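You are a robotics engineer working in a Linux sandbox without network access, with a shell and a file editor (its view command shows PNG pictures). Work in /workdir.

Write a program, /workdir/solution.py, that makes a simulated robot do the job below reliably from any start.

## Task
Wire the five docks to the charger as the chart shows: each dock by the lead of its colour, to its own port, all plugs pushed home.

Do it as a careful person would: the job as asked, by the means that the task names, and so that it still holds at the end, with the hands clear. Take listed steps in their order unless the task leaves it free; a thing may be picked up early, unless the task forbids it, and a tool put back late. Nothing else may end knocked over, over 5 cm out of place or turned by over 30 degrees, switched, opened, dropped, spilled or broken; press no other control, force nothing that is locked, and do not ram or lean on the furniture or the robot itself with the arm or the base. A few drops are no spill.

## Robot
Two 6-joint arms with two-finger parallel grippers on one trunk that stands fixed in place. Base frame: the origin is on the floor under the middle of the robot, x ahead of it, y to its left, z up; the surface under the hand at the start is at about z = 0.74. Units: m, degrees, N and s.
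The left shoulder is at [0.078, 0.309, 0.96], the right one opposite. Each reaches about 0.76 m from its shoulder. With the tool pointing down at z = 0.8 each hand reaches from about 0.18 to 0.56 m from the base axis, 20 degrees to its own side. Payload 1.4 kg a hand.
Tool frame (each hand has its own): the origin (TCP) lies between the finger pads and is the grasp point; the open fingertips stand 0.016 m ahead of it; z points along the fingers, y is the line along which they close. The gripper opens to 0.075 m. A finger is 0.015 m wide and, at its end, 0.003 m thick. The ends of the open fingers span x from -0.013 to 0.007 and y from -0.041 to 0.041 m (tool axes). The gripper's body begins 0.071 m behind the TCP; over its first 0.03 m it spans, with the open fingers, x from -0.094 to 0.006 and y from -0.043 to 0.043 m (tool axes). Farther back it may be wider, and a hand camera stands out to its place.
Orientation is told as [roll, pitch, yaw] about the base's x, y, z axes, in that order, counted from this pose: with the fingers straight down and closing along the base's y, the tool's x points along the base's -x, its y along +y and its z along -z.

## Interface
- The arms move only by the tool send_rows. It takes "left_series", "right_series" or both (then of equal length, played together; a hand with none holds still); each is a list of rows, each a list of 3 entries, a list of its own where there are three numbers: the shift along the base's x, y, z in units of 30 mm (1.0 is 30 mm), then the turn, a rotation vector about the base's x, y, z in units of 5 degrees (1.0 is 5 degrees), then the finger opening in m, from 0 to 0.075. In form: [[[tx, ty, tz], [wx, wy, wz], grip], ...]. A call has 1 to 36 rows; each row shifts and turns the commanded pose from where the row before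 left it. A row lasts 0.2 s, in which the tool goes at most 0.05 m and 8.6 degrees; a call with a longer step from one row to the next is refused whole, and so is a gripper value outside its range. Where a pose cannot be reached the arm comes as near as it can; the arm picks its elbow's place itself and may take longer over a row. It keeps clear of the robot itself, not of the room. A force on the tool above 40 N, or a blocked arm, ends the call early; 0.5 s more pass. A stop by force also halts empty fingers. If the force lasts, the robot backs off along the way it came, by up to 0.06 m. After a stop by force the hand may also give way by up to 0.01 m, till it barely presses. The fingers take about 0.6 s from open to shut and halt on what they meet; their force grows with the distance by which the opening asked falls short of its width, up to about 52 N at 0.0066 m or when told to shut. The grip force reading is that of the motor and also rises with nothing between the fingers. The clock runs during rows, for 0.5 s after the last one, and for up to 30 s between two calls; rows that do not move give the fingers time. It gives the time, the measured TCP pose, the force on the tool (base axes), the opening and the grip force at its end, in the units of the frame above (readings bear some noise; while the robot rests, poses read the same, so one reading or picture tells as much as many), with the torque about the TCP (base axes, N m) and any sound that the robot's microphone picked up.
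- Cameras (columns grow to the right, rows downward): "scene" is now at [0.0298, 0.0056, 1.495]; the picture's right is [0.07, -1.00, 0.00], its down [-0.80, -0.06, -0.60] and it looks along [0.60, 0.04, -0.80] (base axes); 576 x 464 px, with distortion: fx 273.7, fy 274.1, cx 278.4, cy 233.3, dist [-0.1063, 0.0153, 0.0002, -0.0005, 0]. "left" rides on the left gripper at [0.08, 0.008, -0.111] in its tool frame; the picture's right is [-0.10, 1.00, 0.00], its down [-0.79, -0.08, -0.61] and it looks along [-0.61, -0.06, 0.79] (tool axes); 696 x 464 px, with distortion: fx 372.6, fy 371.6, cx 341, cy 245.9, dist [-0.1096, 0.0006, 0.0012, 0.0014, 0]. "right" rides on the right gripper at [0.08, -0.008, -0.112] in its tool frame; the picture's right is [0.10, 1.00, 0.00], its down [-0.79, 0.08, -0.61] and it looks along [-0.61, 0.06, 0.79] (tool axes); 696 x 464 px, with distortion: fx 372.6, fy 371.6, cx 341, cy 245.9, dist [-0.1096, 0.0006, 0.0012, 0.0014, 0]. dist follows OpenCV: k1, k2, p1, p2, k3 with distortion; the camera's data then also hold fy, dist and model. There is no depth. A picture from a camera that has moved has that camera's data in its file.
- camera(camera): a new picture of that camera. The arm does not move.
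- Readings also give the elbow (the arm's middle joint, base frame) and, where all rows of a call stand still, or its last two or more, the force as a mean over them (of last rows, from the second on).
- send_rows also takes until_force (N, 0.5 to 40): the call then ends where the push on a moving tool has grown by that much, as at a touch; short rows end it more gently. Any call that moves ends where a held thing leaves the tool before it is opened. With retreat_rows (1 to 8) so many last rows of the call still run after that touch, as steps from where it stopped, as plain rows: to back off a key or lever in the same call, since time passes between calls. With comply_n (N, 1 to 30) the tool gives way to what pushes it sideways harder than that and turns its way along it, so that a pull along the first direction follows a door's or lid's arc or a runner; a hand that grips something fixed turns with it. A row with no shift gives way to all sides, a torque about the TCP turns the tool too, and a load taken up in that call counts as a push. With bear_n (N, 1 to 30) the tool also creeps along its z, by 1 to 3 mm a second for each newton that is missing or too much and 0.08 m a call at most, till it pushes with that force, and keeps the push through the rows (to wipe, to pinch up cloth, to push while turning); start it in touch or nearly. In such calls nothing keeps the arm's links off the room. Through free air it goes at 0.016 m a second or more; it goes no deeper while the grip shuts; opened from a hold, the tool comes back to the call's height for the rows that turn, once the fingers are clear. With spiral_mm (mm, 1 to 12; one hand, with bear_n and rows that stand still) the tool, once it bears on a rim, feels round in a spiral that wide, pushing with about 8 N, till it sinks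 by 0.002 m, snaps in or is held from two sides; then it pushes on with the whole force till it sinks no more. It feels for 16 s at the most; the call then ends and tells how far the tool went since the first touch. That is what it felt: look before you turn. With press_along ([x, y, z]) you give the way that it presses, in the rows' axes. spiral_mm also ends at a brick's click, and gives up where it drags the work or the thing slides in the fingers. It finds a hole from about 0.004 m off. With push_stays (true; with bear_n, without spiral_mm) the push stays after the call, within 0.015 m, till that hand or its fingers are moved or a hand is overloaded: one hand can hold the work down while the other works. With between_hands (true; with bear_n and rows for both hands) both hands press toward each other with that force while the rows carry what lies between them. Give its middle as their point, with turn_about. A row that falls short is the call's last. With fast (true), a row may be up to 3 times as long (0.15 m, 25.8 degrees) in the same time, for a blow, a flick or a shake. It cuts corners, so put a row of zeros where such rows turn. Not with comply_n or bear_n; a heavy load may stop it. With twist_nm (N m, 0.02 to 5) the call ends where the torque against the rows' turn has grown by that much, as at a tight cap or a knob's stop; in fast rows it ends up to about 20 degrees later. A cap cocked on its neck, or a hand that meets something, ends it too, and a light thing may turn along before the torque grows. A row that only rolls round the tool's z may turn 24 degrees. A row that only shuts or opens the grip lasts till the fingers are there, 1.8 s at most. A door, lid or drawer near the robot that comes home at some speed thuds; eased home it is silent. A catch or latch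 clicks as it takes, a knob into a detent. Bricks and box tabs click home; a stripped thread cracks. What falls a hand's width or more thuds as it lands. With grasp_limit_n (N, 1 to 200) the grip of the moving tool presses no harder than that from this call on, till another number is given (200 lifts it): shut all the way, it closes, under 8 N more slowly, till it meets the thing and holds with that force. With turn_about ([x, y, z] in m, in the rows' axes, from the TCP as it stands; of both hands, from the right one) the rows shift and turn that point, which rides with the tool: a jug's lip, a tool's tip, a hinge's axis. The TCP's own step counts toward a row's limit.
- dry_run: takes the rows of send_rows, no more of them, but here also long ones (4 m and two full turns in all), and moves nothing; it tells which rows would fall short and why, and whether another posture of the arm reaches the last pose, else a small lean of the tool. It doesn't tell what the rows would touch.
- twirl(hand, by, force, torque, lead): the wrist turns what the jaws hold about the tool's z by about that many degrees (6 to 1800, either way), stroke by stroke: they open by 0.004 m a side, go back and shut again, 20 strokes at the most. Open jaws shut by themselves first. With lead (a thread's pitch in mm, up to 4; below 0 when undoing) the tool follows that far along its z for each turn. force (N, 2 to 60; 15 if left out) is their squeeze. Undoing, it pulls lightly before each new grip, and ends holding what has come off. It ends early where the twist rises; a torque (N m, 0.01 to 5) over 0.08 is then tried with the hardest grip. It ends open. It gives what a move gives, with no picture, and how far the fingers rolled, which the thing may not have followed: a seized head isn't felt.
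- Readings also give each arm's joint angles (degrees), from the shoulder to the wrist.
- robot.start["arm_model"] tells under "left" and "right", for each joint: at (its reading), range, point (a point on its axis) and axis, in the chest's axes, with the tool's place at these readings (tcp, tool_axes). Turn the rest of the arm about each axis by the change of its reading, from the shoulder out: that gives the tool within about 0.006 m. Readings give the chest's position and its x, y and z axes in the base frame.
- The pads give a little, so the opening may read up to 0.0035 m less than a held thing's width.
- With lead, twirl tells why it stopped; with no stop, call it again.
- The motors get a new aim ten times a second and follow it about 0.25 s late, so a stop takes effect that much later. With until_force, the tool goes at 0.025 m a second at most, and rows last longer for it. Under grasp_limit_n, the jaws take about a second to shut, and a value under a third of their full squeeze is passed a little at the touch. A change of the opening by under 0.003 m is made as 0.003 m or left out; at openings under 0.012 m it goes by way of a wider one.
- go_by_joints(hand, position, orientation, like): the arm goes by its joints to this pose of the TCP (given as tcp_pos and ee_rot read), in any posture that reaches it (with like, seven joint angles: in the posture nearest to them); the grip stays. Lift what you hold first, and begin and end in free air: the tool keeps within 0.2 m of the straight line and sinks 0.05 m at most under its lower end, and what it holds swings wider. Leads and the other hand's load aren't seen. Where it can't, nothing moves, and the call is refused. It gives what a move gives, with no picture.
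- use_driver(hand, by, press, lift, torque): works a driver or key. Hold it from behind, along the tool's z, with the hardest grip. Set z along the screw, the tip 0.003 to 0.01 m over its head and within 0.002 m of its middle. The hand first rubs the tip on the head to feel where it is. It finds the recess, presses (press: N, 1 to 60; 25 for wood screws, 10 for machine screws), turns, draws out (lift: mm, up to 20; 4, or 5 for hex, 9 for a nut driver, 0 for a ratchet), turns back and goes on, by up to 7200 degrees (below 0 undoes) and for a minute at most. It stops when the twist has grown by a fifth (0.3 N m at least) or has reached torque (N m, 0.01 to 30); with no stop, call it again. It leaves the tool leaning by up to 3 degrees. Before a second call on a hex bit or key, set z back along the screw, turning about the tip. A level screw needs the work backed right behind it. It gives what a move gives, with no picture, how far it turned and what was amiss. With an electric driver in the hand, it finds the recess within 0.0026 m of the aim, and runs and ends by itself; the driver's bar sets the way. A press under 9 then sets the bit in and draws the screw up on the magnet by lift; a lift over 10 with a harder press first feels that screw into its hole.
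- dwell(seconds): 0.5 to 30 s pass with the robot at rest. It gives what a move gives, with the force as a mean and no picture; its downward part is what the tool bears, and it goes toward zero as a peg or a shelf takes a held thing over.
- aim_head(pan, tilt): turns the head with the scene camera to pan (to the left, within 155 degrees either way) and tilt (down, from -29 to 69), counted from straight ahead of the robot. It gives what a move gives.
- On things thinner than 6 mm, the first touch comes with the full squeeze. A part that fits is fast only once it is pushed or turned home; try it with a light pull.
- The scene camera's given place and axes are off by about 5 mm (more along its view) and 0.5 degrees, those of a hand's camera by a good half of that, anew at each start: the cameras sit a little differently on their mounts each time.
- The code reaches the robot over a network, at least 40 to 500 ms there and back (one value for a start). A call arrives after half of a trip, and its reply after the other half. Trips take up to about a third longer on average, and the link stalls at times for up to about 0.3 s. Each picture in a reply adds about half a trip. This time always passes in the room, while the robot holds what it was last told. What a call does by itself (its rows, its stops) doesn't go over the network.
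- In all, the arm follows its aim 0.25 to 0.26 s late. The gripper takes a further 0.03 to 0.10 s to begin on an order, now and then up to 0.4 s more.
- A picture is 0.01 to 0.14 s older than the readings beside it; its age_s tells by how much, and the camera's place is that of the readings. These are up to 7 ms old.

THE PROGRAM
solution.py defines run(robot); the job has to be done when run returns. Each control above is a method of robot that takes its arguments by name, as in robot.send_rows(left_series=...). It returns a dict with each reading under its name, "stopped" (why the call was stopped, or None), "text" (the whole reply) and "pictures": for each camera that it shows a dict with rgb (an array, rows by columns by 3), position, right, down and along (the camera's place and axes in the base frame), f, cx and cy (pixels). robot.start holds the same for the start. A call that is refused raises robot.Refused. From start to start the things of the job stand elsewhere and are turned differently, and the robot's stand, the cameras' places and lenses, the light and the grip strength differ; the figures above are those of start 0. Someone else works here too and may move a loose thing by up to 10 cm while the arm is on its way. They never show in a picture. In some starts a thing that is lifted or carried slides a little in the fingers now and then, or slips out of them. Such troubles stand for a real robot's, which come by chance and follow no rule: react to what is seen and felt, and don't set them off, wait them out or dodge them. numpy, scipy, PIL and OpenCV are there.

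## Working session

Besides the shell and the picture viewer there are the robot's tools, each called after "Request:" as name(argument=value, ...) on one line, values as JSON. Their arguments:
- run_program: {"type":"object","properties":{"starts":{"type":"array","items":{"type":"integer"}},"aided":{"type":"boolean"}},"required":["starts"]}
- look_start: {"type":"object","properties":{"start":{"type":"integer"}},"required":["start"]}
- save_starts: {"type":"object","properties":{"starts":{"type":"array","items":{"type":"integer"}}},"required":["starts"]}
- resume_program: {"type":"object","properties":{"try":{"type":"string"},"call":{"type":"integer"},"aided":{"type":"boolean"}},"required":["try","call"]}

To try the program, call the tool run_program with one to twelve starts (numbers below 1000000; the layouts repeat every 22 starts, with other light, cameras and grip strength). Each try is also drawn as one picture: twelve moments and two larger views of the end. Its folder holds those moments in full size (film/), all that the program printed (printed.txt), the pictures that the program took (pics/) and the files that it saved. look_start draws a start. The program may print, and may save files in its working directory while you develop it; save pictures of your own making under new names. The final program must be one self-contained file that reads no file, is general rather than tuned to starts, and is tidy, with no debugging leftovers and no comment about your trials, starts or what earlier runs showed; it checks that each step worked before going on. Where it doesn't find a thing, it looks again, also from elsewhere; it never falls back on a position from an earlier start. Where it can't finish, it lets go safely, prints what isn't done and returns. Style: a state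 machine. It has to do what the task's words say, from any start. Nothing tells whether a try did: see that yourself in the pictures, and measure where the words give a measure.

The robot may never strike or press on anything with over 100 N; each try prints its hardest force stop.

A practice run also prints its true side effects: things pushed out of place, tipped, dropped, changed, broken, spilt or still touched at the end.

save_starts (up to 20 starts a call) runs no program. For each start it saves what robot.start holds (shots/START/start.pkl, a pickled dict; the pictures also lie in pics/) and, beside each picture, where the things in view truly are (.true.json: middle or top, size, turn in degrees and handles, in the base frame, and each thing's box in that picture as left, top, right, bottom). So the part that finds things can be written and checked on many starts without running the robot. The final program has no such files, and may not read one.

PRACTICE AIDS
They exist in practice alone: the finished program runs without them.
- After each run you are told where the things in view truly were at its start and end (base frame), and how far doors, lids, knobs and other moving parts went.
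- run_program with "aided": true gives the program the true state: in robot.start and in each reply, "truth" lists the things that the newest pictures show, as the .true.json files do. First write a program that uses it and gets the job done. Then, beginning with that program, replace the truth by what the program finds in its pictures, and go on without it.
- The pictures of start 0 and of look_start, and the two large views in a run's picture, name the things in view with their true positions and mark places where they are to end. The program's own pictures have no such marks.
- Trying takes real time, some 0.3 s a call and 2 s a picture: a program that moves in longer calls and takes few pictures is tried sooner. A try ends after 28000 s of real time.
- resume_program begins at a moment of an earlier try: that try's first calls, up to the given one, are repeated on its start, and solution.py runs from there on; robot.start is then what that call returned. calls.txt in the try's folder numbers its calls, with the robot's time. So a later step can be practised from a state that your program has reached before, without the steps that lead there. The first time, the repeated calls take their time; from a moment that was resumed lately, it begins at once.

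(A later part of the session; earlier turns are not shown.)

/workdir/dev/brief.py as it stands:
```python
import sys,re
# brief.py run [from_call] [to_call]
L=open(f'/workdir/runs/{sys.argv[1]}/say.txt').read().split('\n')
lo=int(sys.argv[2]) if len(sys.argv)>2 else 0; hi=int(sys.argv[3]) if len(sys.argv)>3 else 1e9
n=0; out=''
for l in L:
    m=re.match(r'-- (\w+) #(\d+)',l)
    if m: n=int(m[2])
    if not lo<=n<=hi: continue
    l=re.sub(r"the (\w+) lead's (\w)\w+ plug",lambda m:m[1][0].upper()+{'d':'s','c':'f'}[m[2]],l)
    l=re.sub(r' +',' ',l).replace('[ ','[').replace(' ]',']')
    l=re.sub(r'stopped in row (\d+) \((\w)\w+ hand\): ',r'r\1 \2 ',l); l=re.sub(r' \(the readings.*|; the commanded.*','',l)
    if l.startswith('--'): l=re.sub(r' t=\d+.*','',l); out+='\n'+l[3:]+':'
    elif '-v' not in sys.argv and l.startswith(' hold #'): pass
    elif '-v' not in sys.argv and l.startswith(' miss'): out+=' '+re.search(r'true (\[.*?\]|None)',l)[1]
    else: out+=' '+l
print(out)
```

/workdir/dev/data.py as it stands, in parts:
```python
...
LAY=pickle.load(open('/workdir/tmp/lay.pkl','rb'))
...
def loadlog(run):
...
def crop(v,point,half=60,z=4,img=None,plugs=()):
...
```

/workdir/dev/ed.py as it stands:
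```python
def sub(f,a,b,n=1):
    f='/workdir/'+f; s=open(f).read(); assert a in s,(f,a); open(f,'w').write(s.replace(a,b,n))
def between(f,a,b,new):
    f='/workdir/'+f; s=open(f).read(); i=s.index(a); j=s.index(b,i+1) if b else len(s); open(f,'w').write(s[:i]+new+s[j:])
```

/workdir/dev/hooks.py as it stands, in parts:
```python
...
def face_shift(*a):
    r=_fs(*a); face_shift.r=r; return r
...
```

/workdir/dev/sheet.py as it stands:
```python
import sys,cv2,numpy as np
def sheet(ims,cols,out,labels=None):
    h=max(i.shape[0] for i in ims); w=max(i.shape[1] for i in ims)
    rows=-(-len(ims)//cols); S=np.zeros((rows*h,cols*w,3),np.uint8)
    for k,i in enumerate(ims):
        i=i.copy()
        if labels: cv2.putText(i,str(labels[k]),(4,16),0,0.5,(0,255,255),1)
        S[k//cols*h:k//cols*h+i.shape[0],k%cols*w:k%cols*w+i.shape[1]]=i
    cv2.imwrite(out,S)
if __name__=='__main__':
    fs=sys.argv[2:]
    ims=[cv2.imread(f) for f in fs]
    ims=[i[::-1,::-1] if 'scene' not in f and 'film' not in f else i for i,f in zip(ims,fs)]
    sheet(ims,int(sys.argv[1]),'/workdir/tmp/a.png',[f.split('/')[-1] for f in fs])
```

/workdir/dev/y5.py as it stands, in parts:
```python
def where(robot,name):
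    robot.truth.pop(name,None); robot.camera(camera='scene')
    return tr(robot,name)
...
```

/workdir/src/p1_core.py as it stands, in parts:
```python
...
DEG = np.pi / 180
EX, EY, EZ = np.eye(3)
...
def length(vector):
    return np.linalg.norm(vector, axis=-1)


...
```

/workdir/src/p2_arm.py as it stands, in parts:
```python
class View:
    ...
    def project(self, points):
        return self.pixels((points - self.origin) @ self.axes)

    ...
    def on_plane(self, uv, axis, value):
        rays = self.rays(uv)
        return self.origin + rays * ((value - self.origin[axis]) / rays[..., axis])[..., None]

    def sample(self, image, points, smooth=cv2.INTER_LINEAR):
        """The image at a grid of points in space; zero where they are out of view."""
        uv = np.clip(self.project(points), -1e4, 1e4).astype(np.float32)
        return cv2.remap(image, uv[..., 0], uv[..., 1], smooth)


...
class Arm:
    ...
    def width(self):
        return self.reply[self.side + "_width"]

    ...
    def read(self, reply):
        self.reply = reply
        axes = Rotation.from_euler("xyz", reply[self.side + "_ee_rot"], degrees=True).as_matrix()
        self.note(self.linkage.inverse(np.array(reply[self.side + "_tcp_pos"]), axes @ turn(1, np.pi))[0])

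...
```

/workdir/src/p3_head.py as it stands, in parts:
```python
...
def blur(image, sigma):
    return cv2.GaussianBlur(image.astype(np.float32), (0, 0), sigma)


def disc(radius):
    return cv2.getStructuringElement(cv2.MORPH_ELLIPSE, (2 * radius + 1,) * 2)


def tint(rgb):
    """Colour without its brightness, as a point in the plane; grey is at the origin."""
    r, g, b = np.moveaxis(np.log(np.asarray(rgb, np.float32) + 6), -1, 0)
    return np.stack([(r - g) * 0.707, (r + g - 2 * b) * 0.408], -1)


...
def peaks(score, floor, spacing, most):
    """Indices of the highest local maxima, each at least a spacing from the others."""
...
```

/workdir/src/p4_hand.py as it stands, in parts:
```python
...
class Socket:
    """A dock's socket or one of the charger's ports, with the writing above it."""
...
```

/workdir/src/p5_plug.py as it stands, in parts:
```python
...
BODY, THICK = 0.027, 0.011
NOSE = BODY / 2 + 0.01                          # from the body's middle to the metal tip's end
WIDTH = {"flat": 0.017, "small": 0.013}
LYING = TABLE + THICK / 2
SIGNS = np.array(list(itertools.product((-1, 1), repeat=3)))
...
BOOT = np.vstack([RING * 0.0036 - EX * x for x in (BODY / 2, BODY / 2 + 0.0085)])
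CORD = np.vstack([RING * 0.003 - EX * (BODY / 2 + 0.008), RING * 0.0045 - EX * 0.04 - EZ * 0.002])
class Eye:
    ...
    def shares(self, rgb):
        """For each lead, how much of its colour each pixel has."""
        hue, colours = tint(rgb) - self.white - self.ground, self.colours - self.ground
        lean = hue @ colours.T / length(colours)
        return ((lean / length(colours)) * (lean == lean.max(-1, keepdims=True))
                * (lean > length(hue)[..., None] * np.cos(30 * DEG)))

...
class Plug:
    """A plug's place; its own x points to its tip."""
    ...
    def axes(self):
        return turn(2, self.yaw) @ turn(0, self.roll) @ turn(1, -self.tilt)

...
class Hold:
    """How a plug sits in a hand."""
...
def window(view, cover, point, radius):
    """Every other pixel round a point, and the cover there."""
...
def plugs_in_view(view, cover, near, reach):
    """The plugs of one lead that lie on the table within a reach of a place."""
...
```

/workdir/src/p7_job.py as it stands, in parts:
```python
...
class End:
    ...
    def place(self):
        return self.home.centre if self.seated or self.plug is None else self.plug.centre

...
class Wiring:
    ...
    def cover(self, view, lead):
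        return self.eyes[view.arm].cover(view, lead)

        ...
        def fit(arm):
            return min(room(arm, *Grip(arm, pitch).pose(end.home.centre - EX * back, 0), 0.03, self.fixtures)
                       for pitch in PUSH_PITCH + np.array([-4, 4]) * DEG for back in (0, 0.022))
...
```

View /workdir/runs/029_start3/film.png

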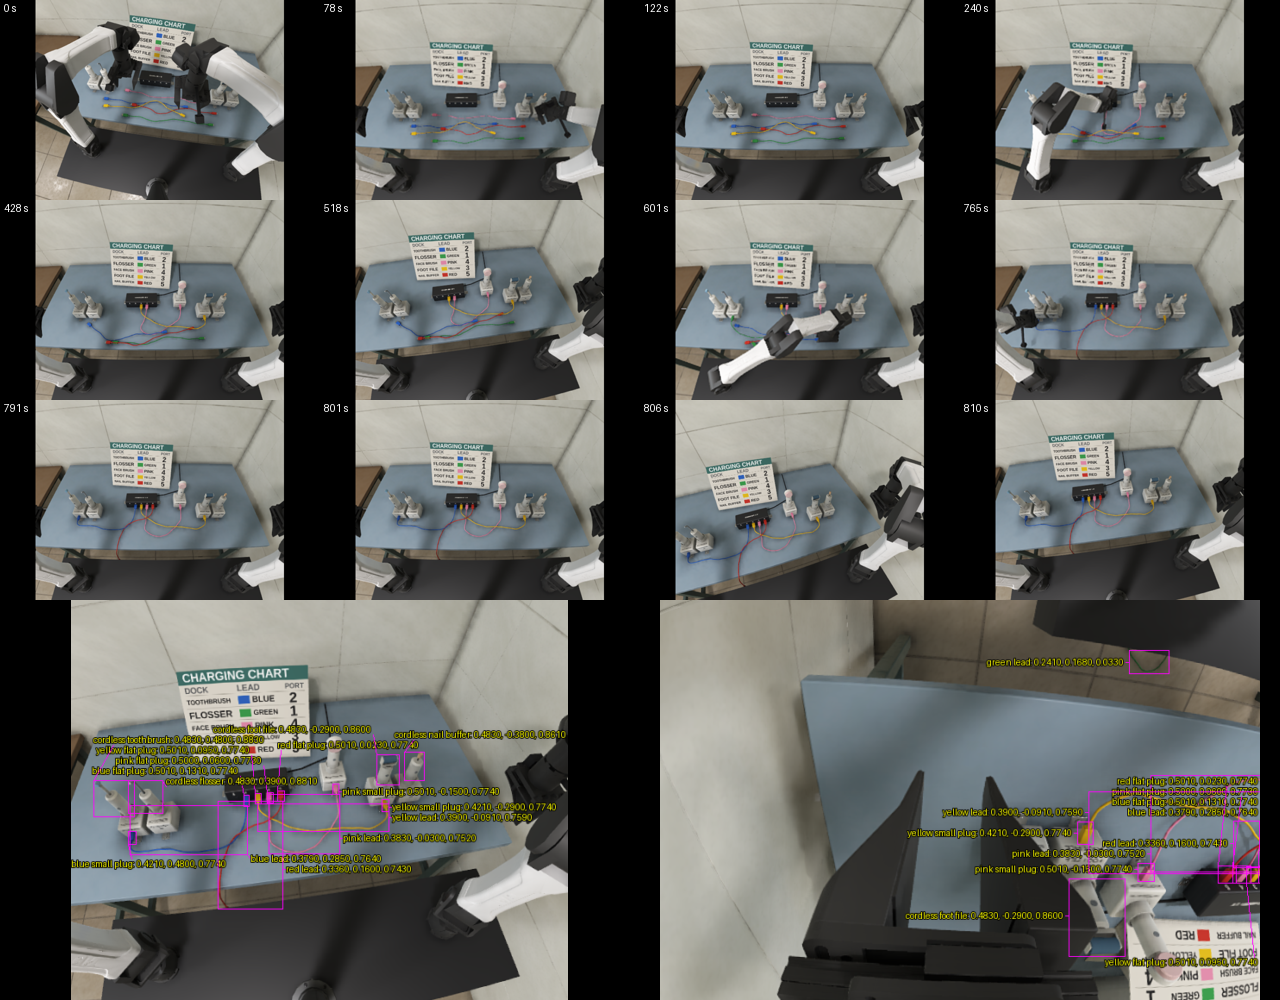

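```bash
cd /workdir && python3 dev/brief.py 029_start3 238 330 | cut -c1-250 | grep -v "recover\|not in view" | head -40; ls runs/029_start3/pics | grep png | sed -n 50,100p | tr '\n' ' '
```

```text
carry #241:
align #243: [2. 0. -0.4]
push #246: HEARD snap
release #247:
choose #250:  Bf at [0.386 0.412 0.745] yaw 45 | err [-2.6 0.8 0.5] yaw -9.0 tilt 0.0 (true 0) w 15.1
locate #252:  Bf at [0.389 0.413 0.745] yaw 54 | err [0.6 -1.2 0.5] yaw 0.4 tilt -0.1 (true 0) w 15.9
plan #254:
locate #254:  Bs at [0.344 -0.049 0.746] yaw -82 | err [1. 1.2 -0.5] yaw -1.0 tilt 1.6 (true -2) w 12.6
plan #256:  grip left 0 0 stage (array([0.3 , -0.12]), -90) tow
grasp #256:  refit #259 0.01 at [0.343 -0.049 0.749] yaw -81 | err [1.3 0. 3.2] yaw -0.2 tilt 1.3 (true -2) w 12.7 | hold [-2.9 1.9 32.5] lp 0  width 0.0121 hold [-1.2 0. 13.7]
set_aside #262:
choose #266:  Rf at [0.276 0.275 0.745] yaw 105 | err [-0.3 1.7 -2.5] yaw 7.0 tilt 11.0 (true -11) w 19.5
locate #268:  Rf at [0.281 0.276 0.746] yaw 102 | err [-0.8 -2.8 -2.5] yaw 4.3 tilt 11.6 (true -11) w 16.8
plan #270:  grip right 43 0 stage None 
grasp #270:  refit #274 0.16 at [0.275 0.275 0.748] yaw 96 | err [-1. 3. -0.4] yaw -1.8 tilt 7.2 (true -11) w 14.3 | hold [9.4 3.7 31.2] lp 46  width 0.0164 hold [3.7 0. 12.4]
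carry #277: HEARD pop
align #279: [0. -2. 3.6] [0. 1. 3.6] [2. -0.4 0.]
push #288: HEARD snap
release #289:
choose #292:  Bf at [0.379 0.36 0.745] yaw 75 | err [-3.3 2.1 0.5] yaw -4.0 tilt 0.0 (true 0) w 18.3
locate #294:  Bf at [0.383 0.363 0.746] yaw 79 | err [-0.1 -1.2 0.5] yaw -0.2 tilt -0.3 (true 0) w 15.6
plan #296:  grip left 43 0 stage None 
grasp #296:  refit #299 0.06 at [0.384 0.363 0.747] yaw 78 | err [-0.1 -1.8 1.9] yaw -1.1 tilt 0.9 (true 0) w 15.3 | hold [18.3 -0.8 31.9] lp 42  width 0.016 hold [1.3 -0. 14.6]
carry #302:
align #304: [0. 1. 2.4] [0. -2.4 3.4] [2. 1. -0.6]
push #313: HEARD snap
release #314:
choose #317:  Bs at [0.295 -0.119 0.745] yaw -85 | err [-2.1 -1.4 -0.5] yaw 2.0 tilt 0.0 (true 0) w 14.6
locate #319:  Bs at [0.3 -0.122 0.746] yaw -87 | err [0.7 2.8 -0.5] yaw -0.3 tilt 0.2 (true 0) w 12.4
plan #321:  grip left 43 0 stage None 
grasp #321:  refit #324 0.21 at [0.297 -0.122 0.744] yaw -86 | err [0.8 -0.2 -1.6] yaw 0.7 tilt -1.6 (true 0) w 11.0 | hold [15.7 -0.8 33.8] lp 44  width 0.0121 hold [5.4 -0. 17.]
carry #327: HEARD thud, thud
align #329: [0. -2. 6.] [0. 0. 2.4] [2. 0. -0.6]
154_right.png 164_right.png 168_right.png 172_right.png 176_right.png 183_scene.png 185_right.png 188_right.png 193_right.png 197_right.png 201_right.png 207_scene.png 209_right.png 211_right.png 216_left.png 226_scene.png 228_scene.png 230_right.png 233_right.png 236_scene.png 238_right.png 241_right.png 244_scene.png 246_right.png 249_right.png 252_scene.png 254_right.png 257_right.png 260_scene.png 262_scene.png 264_scene.png 266_scene.png 268_scene.png 270_right.png 274_left.png 278_left.png 283_left.png 289_scene.png 291_left.png 293_left.png 296_left.png 306_scene.png 308_left.png 312_right.png 316_right.png 321_right.png 324_right.png 327_right.png 333_scene.png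 335_left.png 338_left.png 
```

```bash
cd /workdir && python3 dev/brief.py 029_start1 | cut -c1-260 | grep -v "recover\|not in view" | sed 's/| hold \[[^]]*\] lp -\?[0-9]*//; s/tilt [-0-9.]* (true/(t/g' | head -100
```

```text
find_layout #0:
measure_sockets #4: [[0.4333, 0.3786, 0.7741], [0.4331, 0.2891, 0.7739], [0.5147, -0.2511, 0.774], [0.4354, -0.3914, 0.774], [0.4358, -0.4817, 0.7741], [0.5134, 0.0663, 0.774]] [6, 7, 7, 7, 6, 6, 8, 8, 8, 6]
read_chart #62:
choose #63:  Ps at [0.431 -0.28 0.745] yaw -90 | err [-1. -1.9 0.5] yaw 2.0 (t 0) w 20.3
locate #64:  Ps at [0.433 -0.283 0.746] yaw -91 | err [1.8 0.5 0.5] yaw 0.9 (t 0) w 12.4
plan #66:  grip right 43 0 stage None 
grasp #66:  refit #69 0.01 at [0.432 -0.283 0.746] yaw -92 | err [1.8 -0.8 0.9] yaw -0.4 (t 0) w 12.6   width 0.012 hold [4.1 -0. 15.2]
carry #72:
align #74: [2. 0. 0.6]
push #77: HEARD snap
release #78:
choose #81:  Pf at [0.44 0.177 0.745] yaw 80 | err [-3. 3.2 0.5] yaw -1.0 (t 0) w 22.3
locate #83:  Pf at [0.444 0.178 0.746] yaw 80 | err [-0.8 0.3 0.5] yaw -0.6 (t 0) w 16.5
plan #85:  grip right 43 0 stage None 
grasp #85:  refit #89 0.02 at [0.441 0.179 0.745] yaw 80 | err [-0.7 2.4 -0.] yaw -0.8 (t 0) w 16.0   width 0.016 hold [1.1 0. 15.4]
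carry #92:
align #94: [1. 1. 0.6]
push #97: [5. -0. 0.2] HEARD snap
release #100:
choose #103:  Ys at [0.311 -0.242 0.745] yaw -90 | err [-1.2 -1.6 0.5] yaw 1.0 (t 0) w 17.3
locate #105:  Ys at [0.313 -0.244 0.746] yaw -90 | err [1.2 0.2 0.5] yaw 0.5 (t 0) w 12.2
plan #107:  grip right 0 0 stage (array([0.375, -0.3]), -45) 
grasp #107:  refit #110 0.00 at [0.313 -0.244 0.745] yaw -91 | err [1.1 0.4 -0.1] yaw 0.3 (t 0) w 12.9   width 0.012 hold [-1.3 -0. 11.6]
set_aside #113:
locate #117:  Ys at [0.373 -0.301 0.746] yaw -48 | err [1.1 -0.5 -0.5] yaw -0.4 (t -3) w 12.3
plan #119:  grip right 43 0 stage None 
grasp #119:  refit #122 0.02 at [0.373 -0.301 0.747] yaw -49 | err [1.2 -0.5 1.1] yaw -1.2 (t -3) w 12.4   width 0.012 hold [3.2 -0. 14.9]
carry #125:
align #127: [2. 0. 0.4]
push #130: HEARD snap
release #131:
choose #134:  Yf at [0.284 0.035 0.745] yaw 90 | err [-3.1 1.1 -0.5] yaw -2.0 (t -2) w 21.7
locate #136:  Yf at [0.283 0.038 0.746] yaw 93 | err [-0. 2.1 -0.5] yaw 1.4 (t -2) w 16.4
plan #138:  grip right 43 0 stage None 
grasp #138:  refit #141 0.25 at [0.284 0.038 0.744] yaw 89 | err [0.1 0.6 -1.9] yaw -3.0 (t -2) w 14.8   width 0.0162 hold [2. -0. 16.3]
carry #144:
align #146: [0. -1. 4.] [1. -1. -0.4]
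push #152: HEARD snap
release #153:
choose #156:  Rs at [0.348 -0.328 0.745] yaw -95 | err [-0.7 -1.2 0.5] yaw -4.0 (t 0) w 15.3
locate #158:  Rs at [0.351 -0.332 0.746] yaw -90 | err [3.2 1.5 0.5] yaw 1.0 (t 0) w 11.9
plan #160:  grip right 43 0 stage None 
grasp #160:  refit #163 0.01 at [0.349 -0.332 0.746] yaw -91 | err [3.2 0.5 1.] yaw -0.3 (t 0) w 12.3   width 0.012 hold [3.3 0. 13.1]
carry #166:
align #168: [-24. 68.6 -15.6] HEARD pop [-30. 59.8 -5.6] STOP r17 r the force on the tool passed its limit at 40 N !! SETBACK the right arm stopped: r17 r the force on the tool passed its limit at 40 N
choose #181:  Bs at [0.365 0.234 0.745] yaw 95 | err [487.4 -21. 0.5] yaw 168.0 (t 0) w 20.2
locate #183:  Bf at [0.369 0.237 0.746] yaw 97 | err [-0.9 -1. 0.5] yaw -0.1 (t 0) w 15.7
plan #185:  grip right 43 0 stage None 
grasp #185:  refit failed 0.32 at [0.369 0.237 0.746] yaw 97 | err [-0.9 -1. 0.5] yaw -0.1 (t 0) w 15.7 !! SETBACK Bf does not show where it should
choose #190:  Bs at [0.365 0.235 0.745] yaw 90 | err [487.5 21.5 0.5] yaw 163.0 (t 0) w 20.4
locate #192:  Bf at [0.369 0.237 0.746] yaw 97 | err [-0.8 -0.6 0.5] yaw 0.0 (t 0) w 15.6
plan #194:  grip right 43 0 stage None 
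grasp #194:  refit failed 0.30 at [0.369 0.237 0.746] yaw 97 | err [-0.8 -0.6 0.5] yaw 0.0 (t 0) w 15.6 !! SETBACK Bf does not show where it should
choose #199:  Bs at [0.365 0.234 0.745] yaw 95 | err [487.5 -21. 0.5] yaw 168.0 (t 0) w 20.4
locate #201:  Bf at [0.369 0.237 0.746] yaw 97 | err [-0.7 -0.7 0.5] yaw 0.1 (t 0) w 15.6
plan #203:  grip right 43 0 stage None 
grasp #203:  refit failed 0.30 at [0.369 0.237 0.746] yaw 97 | err [-0.7 -0.7 0.5] yaw 0.1 (t 0) w 15.6 !! SETBACK Bf does not show where it should
choose #208:  Bs at [0.365 0.234 0.745] yaw 95 | err [487.4 -21. 0.5] yaw 168.0 (t 0) w 20.3
locate #210:  Bf at [0.369 0.238 0.746] yaw 97 | err [-0.6 -0.8 0.5] yaw 0.1 (t 0) w 15.6
plan #212:  grip right 43 0 stage None 
grasp #212:  refit failed 0.31 at [0.369 0.238 0.746] yaw 97 | err [-0.6 -0.8 0.5] yaw 0.1 (t 0) w 15.6 !! SETBACK Bf does not show where it should
choose #217:  Bs at [0.365 0.234 0.745] yaw 95 | err [487.5 -21. 0.5] yaw 168.0 (t 0) w 20.4
locate #219:  Bf at [0.369 0.237 0.746] yaw 97 | err [-0.9 -0.8 0.5] yaw 0.0 (t 0) w 15.7
plan #221:  grip right 43 0 stage None 
grasp #221:  refit failed 0.30 at [0.369 0.237 0.746] yaw 97 | err [-0.9 -0.8 0.5] yaw 0.0 (t 0) w 15.7 !! SETBACK Bf does not show where it should
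choose #226:
choose #228:
choose #230:
choose #232:
choose #234:
choose #236:  Rs at [0.382 -0.412 0.745] yaw 10 | err [6.7 -1.1 -1.5] yaw 1.0 (t 0) w 14.1
locate #238:  Rs at [0.367 -0.416 0.745] yaw 173 | err [7.5 4.5 -1.5] yaw 164.3 (t 0) w 12.0
plan #240:  grip right 28 flip 0 stage (array([0.345, -0.45]), -105) 
grasp #240:  refit #243 0.12 at [0.367 -0.414 0.748] yaw 178 | err [7.7 2.6 1.1] yaw 169.0 (t 0) w 13.8   width 0.012 hold [1.8 0. 15.2]
set_aside #246:
locate #250:  Rs at [0.374 -0.445 0.745] yaw 36 | err [1.8 -4.3 -1.5] yaw -2.9 (t 0) w 11.7
plan #252:  grip right 43 0 stage None 
grasp #252:  refit #255 0.05 at [0.373 -0.444 0.747] yaw 35 | err [1.8 -3. -0.1] yaw -4.2 (t 0) w 12.8   width 0.012 hold [3.4 0. 14.3]
carry #258:
align #260: [-14. 37.2 -14.2] [-23. 34. -4.2] [-29. 30.6 -8.] [-30. 27.6 -5.4] HEARD pop [1. -138.8 39.8] [1. -3.4 -1.6] [1. 3. -0.2] [1. 1. -0.6]
push #284: [4. 0.6 0.6] HEARD snap
release #287:
choose #290:  Rf at [0.297 -0.122 0.745] yaw 100 | err [-1.9 1.6 0.5] yaw 2.0 (t 0) w 20.6
locate #292:  Rf at [0.298 -0.121 0.746] yaw 98 | err [-0.7 0.4 0.5] yaw 0.2 (t 0) w 16.0
plan #294:  grip right 43 0 stage None 
grasp #294:  refit failed 0.48 at [0.298 -0.121 0.746] yaw 98 | err [-0.7 0.4 0.5] yaw 0.2 (t 0) w 16.0 !! SETBACK Rf does not show where it should
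choose #298:  Rf at [0.297 -0.122 0.745] yaw 100 | err [-1.6 1.6 0.5] yaw 2.0 (t 0) w 20.6
locate #300:  Rf at [0.298 -0.121 0.746] yaw 98 | err [-0.7 0. 0.5] yaw 0.2 (t 0) w 16.0
plan #302:  grip right 43 0 stage None 
grasp #302:  refit failed 0.50 at [0.298 -0.121 0.746] yaw 98 | err [-0.7 0. 0.5] yaw 0.2 (t 0) w 16.0 !! SETBACK Rf does not show where it should
choose #306:  Rf at [0.297 -0.122 0.745] yaw 95 | err [-1.8 1.5 0.5] yaw -3.0 (t 0) w 20.6
locate #308:  Rf at [0.298 -0.121 0.746] yaw 98 | err [-1. 0.2 0.5] yaw 0.1 (t 0) w 16.0
plan #310:  grip right 43 0 stage None 
grasp #310:  refit failed 0.49 at [0.298 -0.121 0.746] yaw 98 | err [-1. 0.2 0.5] yaw 0.1 (t 0) w 16.0 !! SETBACK Rf does not show where it should
choose #314:  Rf at [0.297 -0.122 0.745] yaw 100 | err [-1.7 1.6 0.5] yaw 2.0 (t 0) w 20.7
locate #316:  Rf at [0.298 -0.12 0.746] yaw 98 | err [-0.4 0.4 0.5] yaw 0.4 (t 0) w 16.0
plan #318:  grip right 43 0 stage None 
grasp #318:  refit failed 0.50 at [0.298 -0.12 0.746] yaw 98 | err [-0.4 0.4 0.5] yaw 0.4 (t 0) w 16.0 !! SETBACK Rf does not show where it should
choose #322:  Rf at [0.297 -0.122 0.745] yaw 100 | err [-2. 1.6 0.5] yaw 2.0 (t 0) w 20.5
```

```bash
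cd /workdir && cat > tmp/u1.py <<'E'
exec(open('/workdir/dev/data.py').read())
ims=[];lab=[]
for arg in sys.argv[1:]:
  run,ns=arg.split(':'); D=loadlog(run); ns=list(map(int,ns.split(',')))
  for r in D['log']:
    if r['n'] in ns:
        v=r['view']; p=r.get('plug',r['guess']); cov=D['eye'][r['side']].cover(v,r['lead'])
        ims+= [crop(v,p.centre,60,2),crop(v,p.centre,60,2,cov,[(p,(0,0,255))])]; lab+=[r['n']]*2
sheet(ims,6,'/workdir/tmp/a.png',lab)
E
python3 tmp/u1.py 029_start3:81,197,238,274,324,259 029_start1:141,189,297,163,167,171
python3 - <<'E'
import cv2,glob
exec(open('/workdir/dev/sheet.py').read().split("if __name__")[0])
fs=sorted(glob.glob('/workdir/runs/029_start1/pics/*_scene.png'))
print([f[-14:] for f in fs[:12]])
ims=[cv2.resize(cv2.imread(f)[170:340,120:480],None,fx=2,fy=2,interpolation=cv2.INTER_CUBIC) for f in fs[3:9]]
sheet(ims,2,'/workdir/tmp/b.png',[f[-14:] for f in fs[3:9]])
E
```

```text
['/000_scene.png', '/005_scene.png', '/080_scene.png', '/081_scene.png', '/104_scene.png', '/130_scene.png', '/166_scene.png', '/190_scene.png', '/217_scene.png', '/227_scene.png', '/237_scene.png', '/247_scene.png']
```

View /workdir/tmp/a.png

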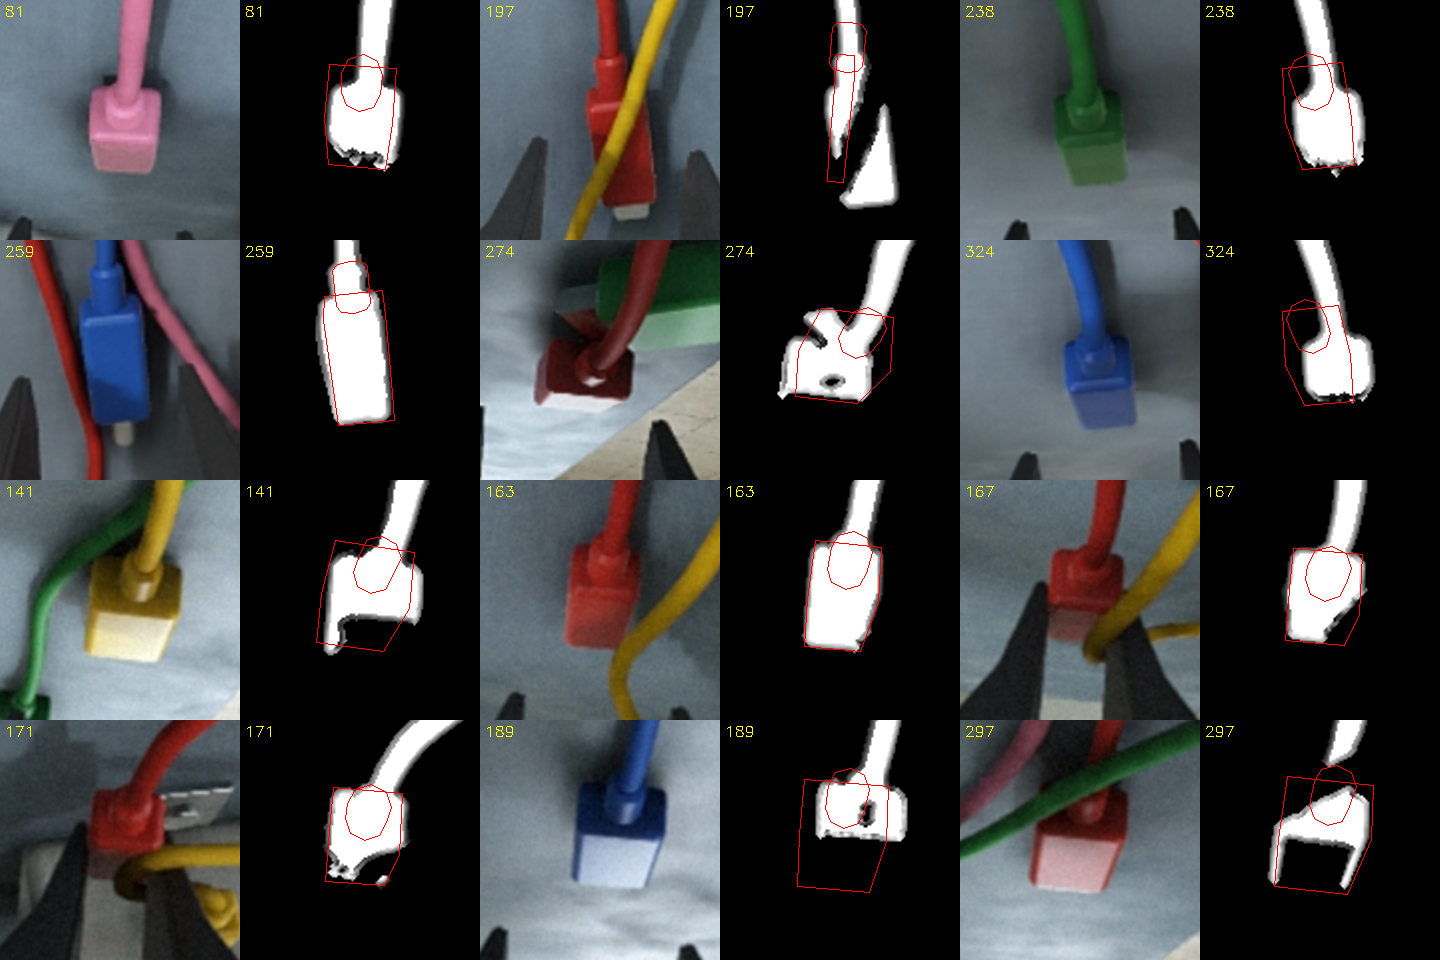

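View /workdir/tmp/b.png

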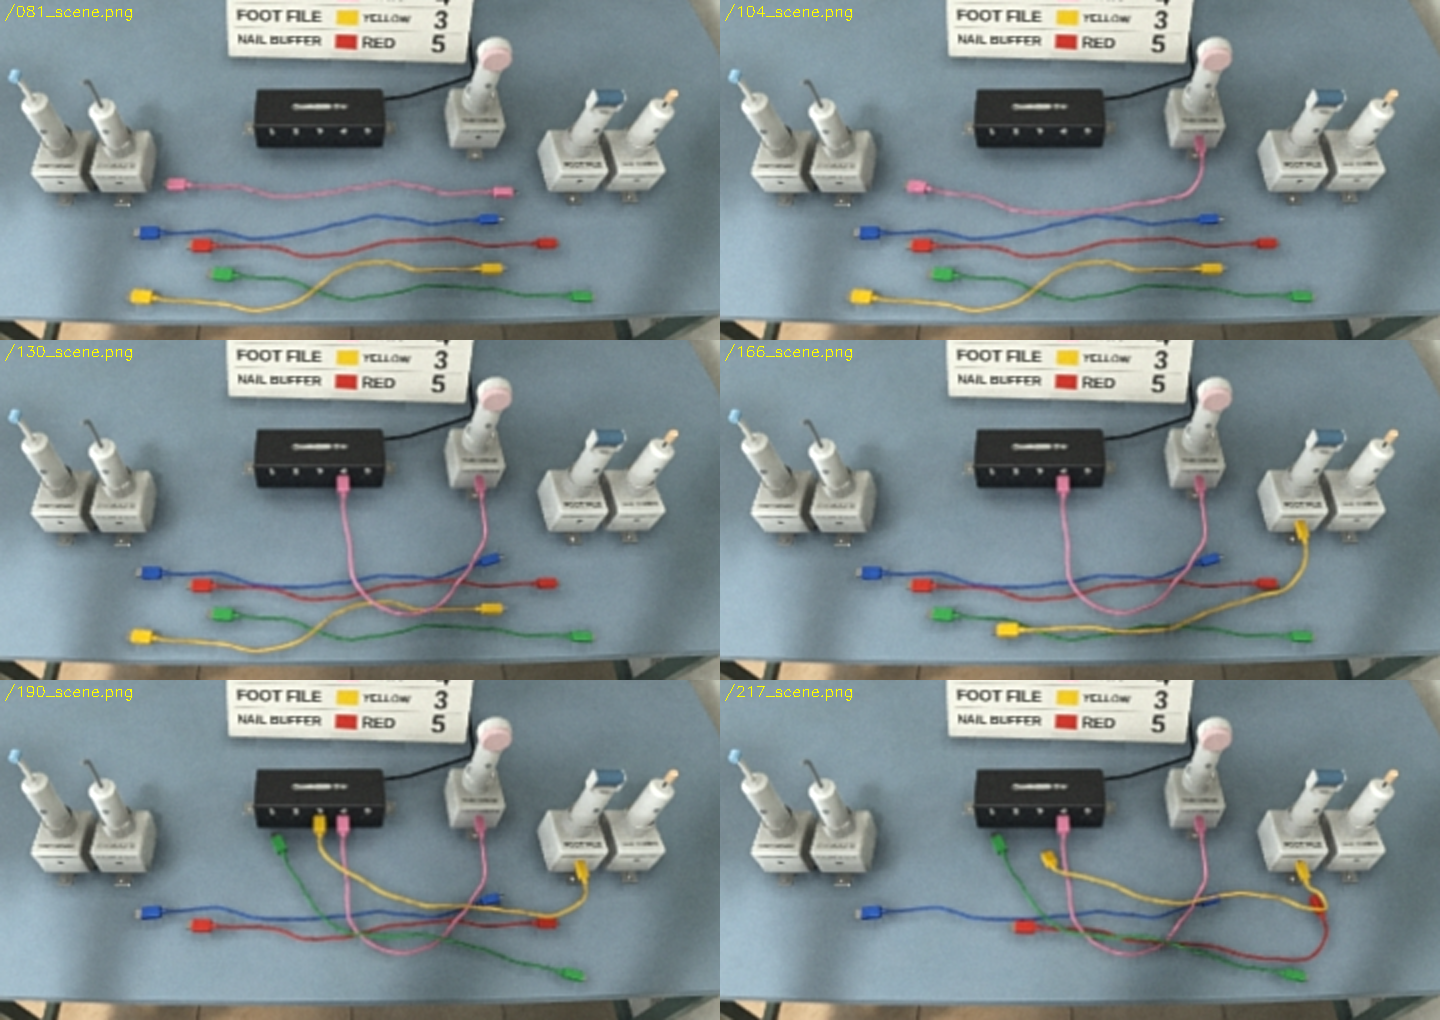

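```bash
cd /workdir && cat > tmp/u2.py <<'E'
exec(open('/workdir/dev/data.py').read())
ims=[];lab=[]
for run in ('029_start1','029_start3'):
  D=loadlog(run); last=None; c=0
  for r in D['log']:
    if r['held']:
        key=(r['lead'],r['kind']); c=c+1 if key==last else 0; last=key
        if c<2:
            ims+= [crop(r['view'],r['guess'].centre,45,2)]; lab+=['%d t%d'%(r['n'],r['truth']['tilt']-90)]
sheet(ims,8,'/workdir/tmp/a.png',lab)
E
python3 tmp/u2.py
```

```text
(no output)
```

View /workdir/tmp/a.png

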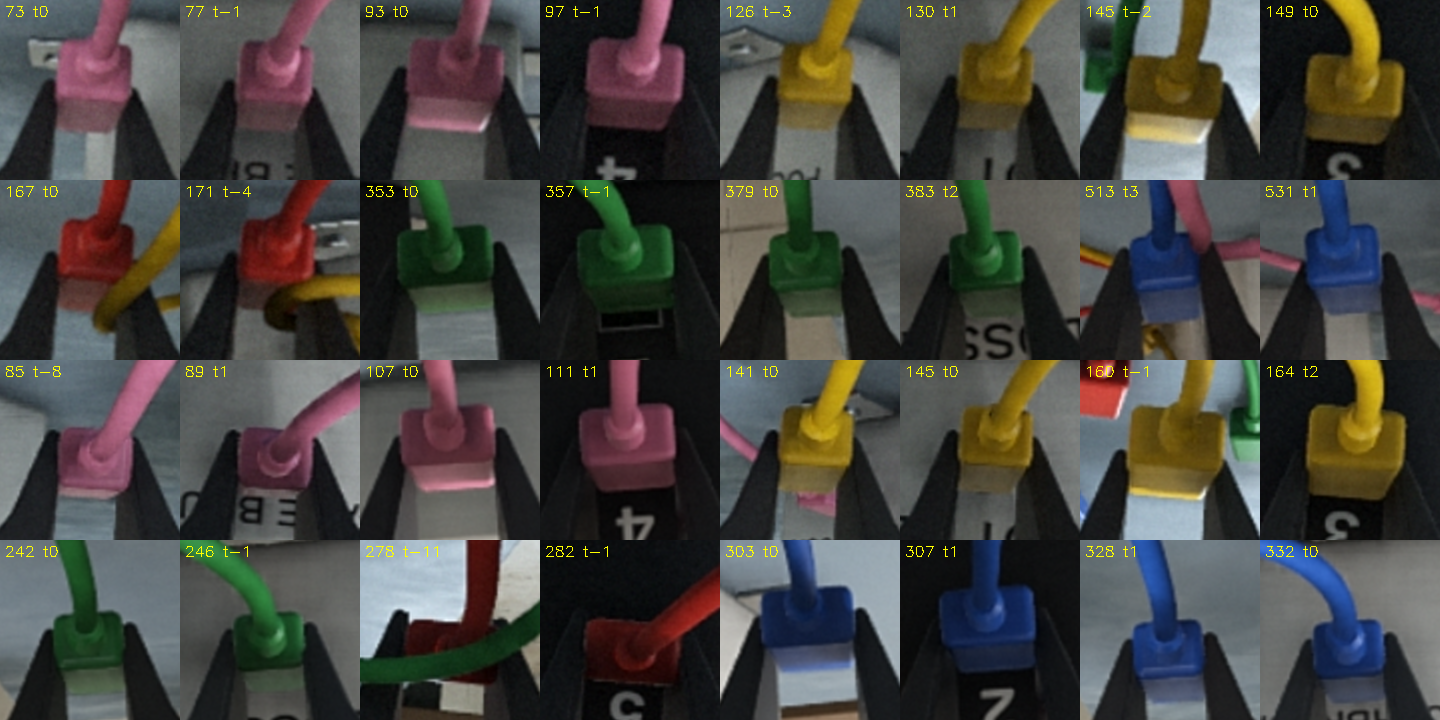

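```bash
cd /workdir && python3 - <<'E'
exec(open('/workdir/dev/ed.py').read())
P='src/p5_plug.py'
between(P,'    def cover(self, view, lead):','class Plug:','''    def masks(self, view):
        """For each lead, the pixels that show it."""
        masks = (self.shares(blur(view.rgb, 0.6)) > 0.42).astype(np.uint8)
        return cv2.morphologyEx(cv2.morphologyEx(masks, cv2.MORPH_OPEN, disc(1)), cv2.MORPH_CLOSE, disc(1))

    def cover(self, view, lead):
        """How much of each pixel the lead covers; not a number where another lead may hide it."""
        masks = self.masks(view)
        mask, others = masks[..., lead], np.delete(masks, lead, -1).max(-1)
        basis = np.array([[0.707, -0.707, 0], [0.408, 0.408, -0.816]])
        colour = np.exp(self.colours[lead] @ basis)
        chroma = blur(view.rgb, 0.6) @ ((colour - colour.mean()) / np.exp(self.white @ basis)).astype(np.float32)
        low, high = cv2.erode(chroma, disc(3)), cv2.dilate(chroma, disc(3))
        edge = (chroma - low) / (high - low + 1e-3)
        cover = np.maximum(cv2.erode(mask, disc(2)), edge * cv2.dilate(mask, disc(1)))
        return np.where(cv2.dilate(cv2.morphologyEx(others, cv2.MORPH_OPEN, disc(2)), disc(2)), np.nan, cover)


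''')
between(P,'    def misfit(self, view, pixels, cover):','class Hold:','''    def outline(self, view, pixels, corners):
        """How far inside the outline of a convex part each pixel is, from 0 to 1."""
        uv = view.project(self.centre + corners @ self.axes.T)
        hull = uv[cv2.convexHull(uv.astype(np.float32), returnPoints=False)[:, 0]]
        out = (np.roll(hull, -1, 0) - hull)[:, ::-1] * [1, -1]
        out /= length(out)[:, None] + 1e-9
        return np.clip(0.5 - (pixels @ out.T - (hull * out).sum(1)).max(1) / 3, 0, 1)

    def misfit(self, view, pixels, cover, glare=False):
        """Difference between a lead's cover of some pixels and this plug's outline.

        With glare, the top face need not show the lead's colour.
        """
        half = np.array([BODY, self.width, THICK]) / 2
        body = (SIGNS[:, None] * (half - 0.0007 * (1 - np.eye(3)))).reshape(-1, 3)
        least = solid = np.maximum(self.outline(view, pixels, body), self.outline(view, pixels, BOOT))
        most = np.maximum(solid, self.outline(view, pixels, CORD))
        if (view.origin - self.centre) @ self.axes[:, 0] > half[0]:
            metal = SIGNS * [0.005, half[1] - 0.002, 0.0028] + EX * (NOSE - 0.005)
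            least = least * (1 - self.outline(view, pixels, metal))
        if glare:
            top = self.outline(view, pixels, SIGNS * [half[0], half[1] + 0.002, 0.004] + EZ * (half[2] + 0.003))
            least, most = least * (1 - top), np.maximum(most, top)
        return cover - np.clip(cover, least, most), least


''')
between(P,'def window(view','def plugs_in_view','''def window(view, cover, point, radius):
    """Every other pixel round a point, and the cover there."""
    r = radius * view.lens[0, 0] / max((point - view.origin) @ view.axes[:, 2], 0.08)
    rows, columns = np.indices(cover.shape)
    pixels = np.stack([columns, rows], -1)[((rows + columns) % 2 == 0) & ~np.isnan(cover)]
    pixels = pixels[length(pixels - view.project(point)) < r]
    return pixels.astype(float), cover[pixels[:, 1], pixels[:, 0]]


def fit_plug(view, cover, guess, doubt, glare=False):
    """Refines a plug in a view; doubt: of its x, y, z, yaw and width.

    Gives the plug and the share of its outline that the picture contradicts.
    """
    pixels = window(view, cover, guess.centre, 0.028)

    def plug(x):
        x = (x - 1) * doubt
        return Plug(guess.centre + guess.axes @ x[:3], guess.yaw + x[3], guess.width + x[4], guess.tilt, guess.roll)

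    best = plug(least_squares(lambda x: np.r_[plug(x).misfit(view, *pixels, glare)[0], x - 1],
                              np.ones(5), diff_step=1e-3, max_nfev=25, xtol=1e-3).x)
    errors, inside = best.misfit(view, *pixels, glare)
    return best, ((errors ** 2 * np.where(errors < 0, 1, 0.25)).sum() + 5) / (inside.sum() + 5)


def fit_tilt(view, eye, lead, plug):
    """Tilts a plug that is seen from behind about its rear face, till its front edge fits."""
    rgb = blur(view.rgb, 0.6) + 8
    colour = eye.colours[lead]
    image = np.dstack([(tint(rgb) - eye.white) @ colour / length(colour), np.log(rgb.sum(-1))]).astype(np.float32)
    rises = np.arange(-0.011, 0.014, 0.0002)
    across = np.linspace(-0.3, 0.3, 11) * plug.width
    edge = EX * (BODY / 2 - 0.0004) + EZ * (THICK / 2 + rises[:, None, None]) + EY * across[:, None]
    hue, light = view.sample(image, plug.centre + edge @ plug.axes.T).mean(1).T
    at = np.arange(8, len(rises) - 15)
    beyond = np.array([hue[k + 4:k + 10].mean() for k in at])
    score = (np.sqrt((hue[at - 3] - hue[at + 3]).clip(0) + 0.6 * abs(light[at - 3] - light[at + 3]))
             + np.minimum(hue[at - 4], 0.12) * 3 - 4 * abs(beyond) - 10 * abs(rises[at]))
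    tilt = np.arcsin(rises[at[score.argmax()]] / BODY)
    tilted = Plug(plug.centre, plug.yaw, plug.width, plug.tilt + tilt, plug.roll)
    tilted.centre += (tilted.axes[:, 0] - plug.axes[:, 0]) * BODY / 2
    return tilted


''')
between(P,'def plugs_in_view','class Tabletop','''def plugs_in_view(view, cover, near, reach):
    """The plugs of one lead that lie on the table within a reach of a place."""
    steps = np.arange(-reach, reach, 0.001)
    grid = np.stack(np.meshgrid(near[0] + steps, near[1] + steps, [LYING], indexing="ij"), -1)[:, :, 0]
    flat = view.sample(cover, grid)
    hidden = np.isnan(flat)
    flat[hidden] = (blur(np.nan_to_num(flat), 4) / (blur(~hidden, 4) + 1e-3))[hidden] > 0.4
    body = cv2.morphologyEx(flat, cv2.MORPH_OPEN, disc(5))
    found = []
    for at in peaks(blur(flat, 5) * cv2.dilate(cv2.erode(flat, disc(5)), disc(2)), 0.5, 22, 3):
        close = length(grid - grid[tuple(at)]) < 0.022
        centre = np.average(grid[close], 0, body[close] + 1e-9)
        pixels = window(view, cover, centre, 0.032)
        guesses = [Plug(centre, yaw, 0.015) for yaw in np.arange(0, 360, 15) * DEG]
        errors = np.array([(guess.misfit(view, *pixels)[0] ** 2).sum() for guess in guesses])
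        ends = (errors.argmin(), (errors.argmin() + 12) % 24)
        plug, error = min((fit_plug(view, cover, guesses[k], [.005, .005, 0, 15 * DEG, .002]) for k in ends),
                          key=lambda fit: fit[1])
        if error < 0.25 and 0.009 < plug.width < 0.02:
            found.append(plug)
    return found


''')
E
cat > tmp/u3.py <<'E'
exec(open('/workdir/dev/data.py').read())
S0=np.c_[np.array([[.485,.38],[.485,.29],[.565,-.25],[.485,-.39],[.485,-.48]]+[[.565,.067-.036*k] for k in range(5)]),[.774]*10]
ims=[];lab=[];rows=[]
for run in sys.argv[1:]:
  D=loadlog(run); k=int(run.split('start')[1])%22; S=S0+np.r_[LAY[k]['d'][:2],0]
  socks=[]
  for s in D['sockets']:
      o=Socket(s['point'],s['in_dock']); o.face=s['face']; socks.append(o)
  for r in D['log']:
    if not r['held'] or not r['truth']: continue
    v=r['view']; eye=D['eye'][r['side']]; g=r['guess']; t=r['truth']; tcp,axes=v.tool
    yaw,roll,dip=Rotation.from_matrix(axes).as_euler('ZXY'); 
    g=Plug(g.centre,np.arctan2(-axes[0,1],axes[1,1]),WIDTH[r['kind']],0,np.arcsin(axes[2,1])); 
    h=Hold(g,v.tool); g.tilt=(43*DEG-h.level_pitch)*-1
    p,e=fit_plug(v,eye.cover(v,r['lead']),g,[0,.002,.003,0,.001],True); q=fit_tilt(v,eye,r['lead'],p)
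    line='%s %d %s%d e %.2f w %.1f tilt %.1f true %d hy %.1f'%(run[-2:],r['n'],r['kind'][0],r['lead'],e,p.width*1e3,q.tilt/DEG,t['tilt']-90,Hold(q,v.tool).centre[1]*1e3)
    so=min(socks,key=lambda s:length(s.point-r['socket']))
    tip=np.array(t['centre'])+0.023*np.array([1,np.sin((t['yaw']+90)*DEG),np.sin((t['tilt']-90)*DEG)]); true=tip-S[length(S-so.point).argmin()]
    bad=abs(q.tilt/DEG-t['tilt']+90)>2.5
    if length(true)<0.012:
        near=[o for o in socks if o.in_dock==so.in_dock and length(o.point-so.point)<0.04]
        shift,score=face_shift(v,near,eye.masks(v).max(-1).astype(np.float32))
        m=v.on_plane(v.project(q.tip),0,so.point[0])-so.point-shift
        line+=' | miss err %s true %s sc %.2f'%(((m-true)*1e3).round(1)[1:],(true*1e3).round(1),score); rows.append([*(m-true)[1:]*1e3,q.tilt/DEG-t['tilt']+90,true[0]*1e3,r['kind']=='flat',r['side']=='left'])
        bad|=abs((m-true)[1:]).max()>0.0012
    if bad: print(line); ims.append(crop(v,q.centre,45,2,plugs=[(q,(0,255,255))])); lab.append(r['n'])
rows=np.array(rows); rows=rows[rows[:,3]<2.5]
for f in(0,1):
  for l in (0,1):
    x=rows[(rows[:,4]==f)&(rows[:,5]==l),:3]; print('flat' if f else 'small','left' if l else 'right',len(x),np.median(x,0).round(2),x.std(0).round(2))
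if ims: sheet(ims[:32],8,'/workdir/tmp/a.png',lab)
E
python3 tmp/u3.py 028_start0 029_start1 029_start3
```

```text
t0 90 s2 e 0.15 w 12.6 tilt 5.4 true 5 hy 0.4 | miss err [0.7 1.6] true [ 6.  -0.4  0. ] sc 0.58
t0 122 f2 e 0.15 w 17.8 tilt 7.0 true -58 hy 0.3
t0 152 f2 e 0.10 w 17.5 tilt 0.3 true -1 hy 0.4 | miss err [0.2 1.6] true [ 0.   5.  -3.4] sc 0.79
t0 155 f2 e 0.10 w 17.4 tilt 0.8 true 0 hy 0.4 | miss err [0.8 1.2] true [ 0.  3. -1.] sc 0.79
t0 160 f2 e 0.10 w 17.3 tilt 1.2 true -1 hy 0.4 | miss err [0.8 1.5] true [ 1.   0.6 -1.4] sc 0.81
t1 99 f2 e 0.07 w 17.5 tilt 0.3 true -2 hy 0.2 | miss err [0.1 2. ] true [ 5.  -0.   0.2] sc 0.80
t1 149 f3 e 0.12 w 17.5 tilt 1.9 true 0 hy -0.0 | miss err [0.1 1.3] true [ 0. -1.  4.] sc 0.79
t1 152 f3 e 0.12 w 17.5 tilt 1.0 true -1 hy -0.1 | miss err [0.2 1.8] true [ 1.  -1.  -0.4] sc 0.80
t1 167 s4 e 0.06 w 12.7 tilt 4.4 true 0 hy 0.1
t1 171 s4 e 0.07 w 12.8 tilt 2.6 true -4 hy 0.6
t1 174 s4 e 0.07 w 12.9 tilt 1.1 true -4 hy 0.5
t1 259 s4 e 0.07 w 13.1 tilt 9.4 true -1 hy 0.6
t1 263 s4 e 0.07 w 13.0 tilt 4.7 true -3 hy 0.5
t1 266 s4 e 0.07 w 14.6 tilt 6.6 true -3 hy 1.5
t1 272 s4 e 0.06 w 12.8 tilt 3.5 true -6 hy 0.6
t1 275 s4 e 0.07 w 12.9 tilt 9.6 true 2 hy 0.5
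t1 278 s4 e 0.06 w 14.6 tilt 13.4 true 1 hy 1.0 | miss err [0.8 7.9] true [ 1.  -3.4 -1.6] sc 0.62
t1 281 s4 e 0.09 w 14.9 tilt 21.6 true 2 hy 1.8 | miss err [2.3 9.2] true [ 1.   3.  -0.2] sc 0.76
t1 284 s4 e 0.09 w 14.7 tilt 23.6 true 1 hy 1.6 | miss err [ 2.  12.2] true [ 1.   1.  -0.6] sc 0.74
t1 286 s4 e 0.08 w 12.3 tilt 25.8 true 4 hy 0.2 | miss err [ 0.4 11.9] true [4.  0.6 0.6] sc 0.70
t1 357 f1 e 0.07 w 17.0 tilt 5.1 true -1 hy -0.1 | miss err [0.4 4.3] true [ 0.   2.  -4.4] sc 0.78
t1 389 s1 e 0.15 w 12.3 tilt 3.0 true 2 hy -0.0 | miss err [0.1 1.4] true [ 2.   0.4 -0.2] sc 0.62
t1 513 s0 e 0.04 w 11.9 tilt -0.8 true 3 hy -0.1
t3 85 s2 e 0.21 w 11.9 tilt -4.4 true -8 hy 1.3
t3 92 s2 e 0.15 w 13.2 tilt -3.1 true 1 hy 0.6 | miss err [ 0.4 -2.2] true [2.  0.  0.4] sc 0.69
t3 167 f3 e 0.09 w 17.3 tilt 2.1 true 1 hy -0.1 | miss err [-0.4  1.5] true [ 1.  -0.  -0.6] sc 0.80
t3 242 s1 e 0.37 w 7.7 tilt 5.5 true 0 hy 0.1
t3 246 s1 e 0.21 w 11.8 tilt -10.7 true -1 hy -0.1 | miss err [-0.3 -5.1] true [ 2.   0.  -0.4] sc 0.70
t3 278 f4 e 0.51 w 12.1 tilt 5.6 true -11 hy 1.0
t3 288 f4 e 0.19 w 16.8 tilt 1.3 true 0 hy 0.6 | miss err [0.7 1.3] true [ 2.  -0.4  0. ] sc 0.80
t3 313 f0 e 0.08 w 17.1 tilt 1.3 true 1 hy 0.3 | miss err [-0.   1.6] true [ 2.   1.  -0.6] sc 0.83
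t3 328 s0 e 0.39 w 7.7 tilt 21.5 true 1 hy -0.2
t3 332 s0 e 0.32 w 10.6 tilt 5.8 true 0 hy -0.6 | miss err [-0.9  1.2] true [ 0. -2.  6.] sc 0.76
t3 335 s0 e 0.30 w 10.9 tilt 5.3 true 1 hy -0.6 | miss err [-0.6  0.8] true [0.  0.  2.4] sc 0.72
t3 338 s0 e 0.29 w 10.9 tilt 5.2 true 1 hy -0.6 | miss err [-0.5  2.1] true [ 2.   0.  -0.6] sc 0.67
small right 13 [0.46 0.13 0.48] [0.7  4.31 8.21]
small left 9 [0.1  0.83 0.48] [0.44 1.99 4.23]
flat right 8 [0.16 0.96 1.25] [0.37 0.53 0.47]
flat left 20 [0.35 0.81 0.27] [0.35 0.95 1.74]
```

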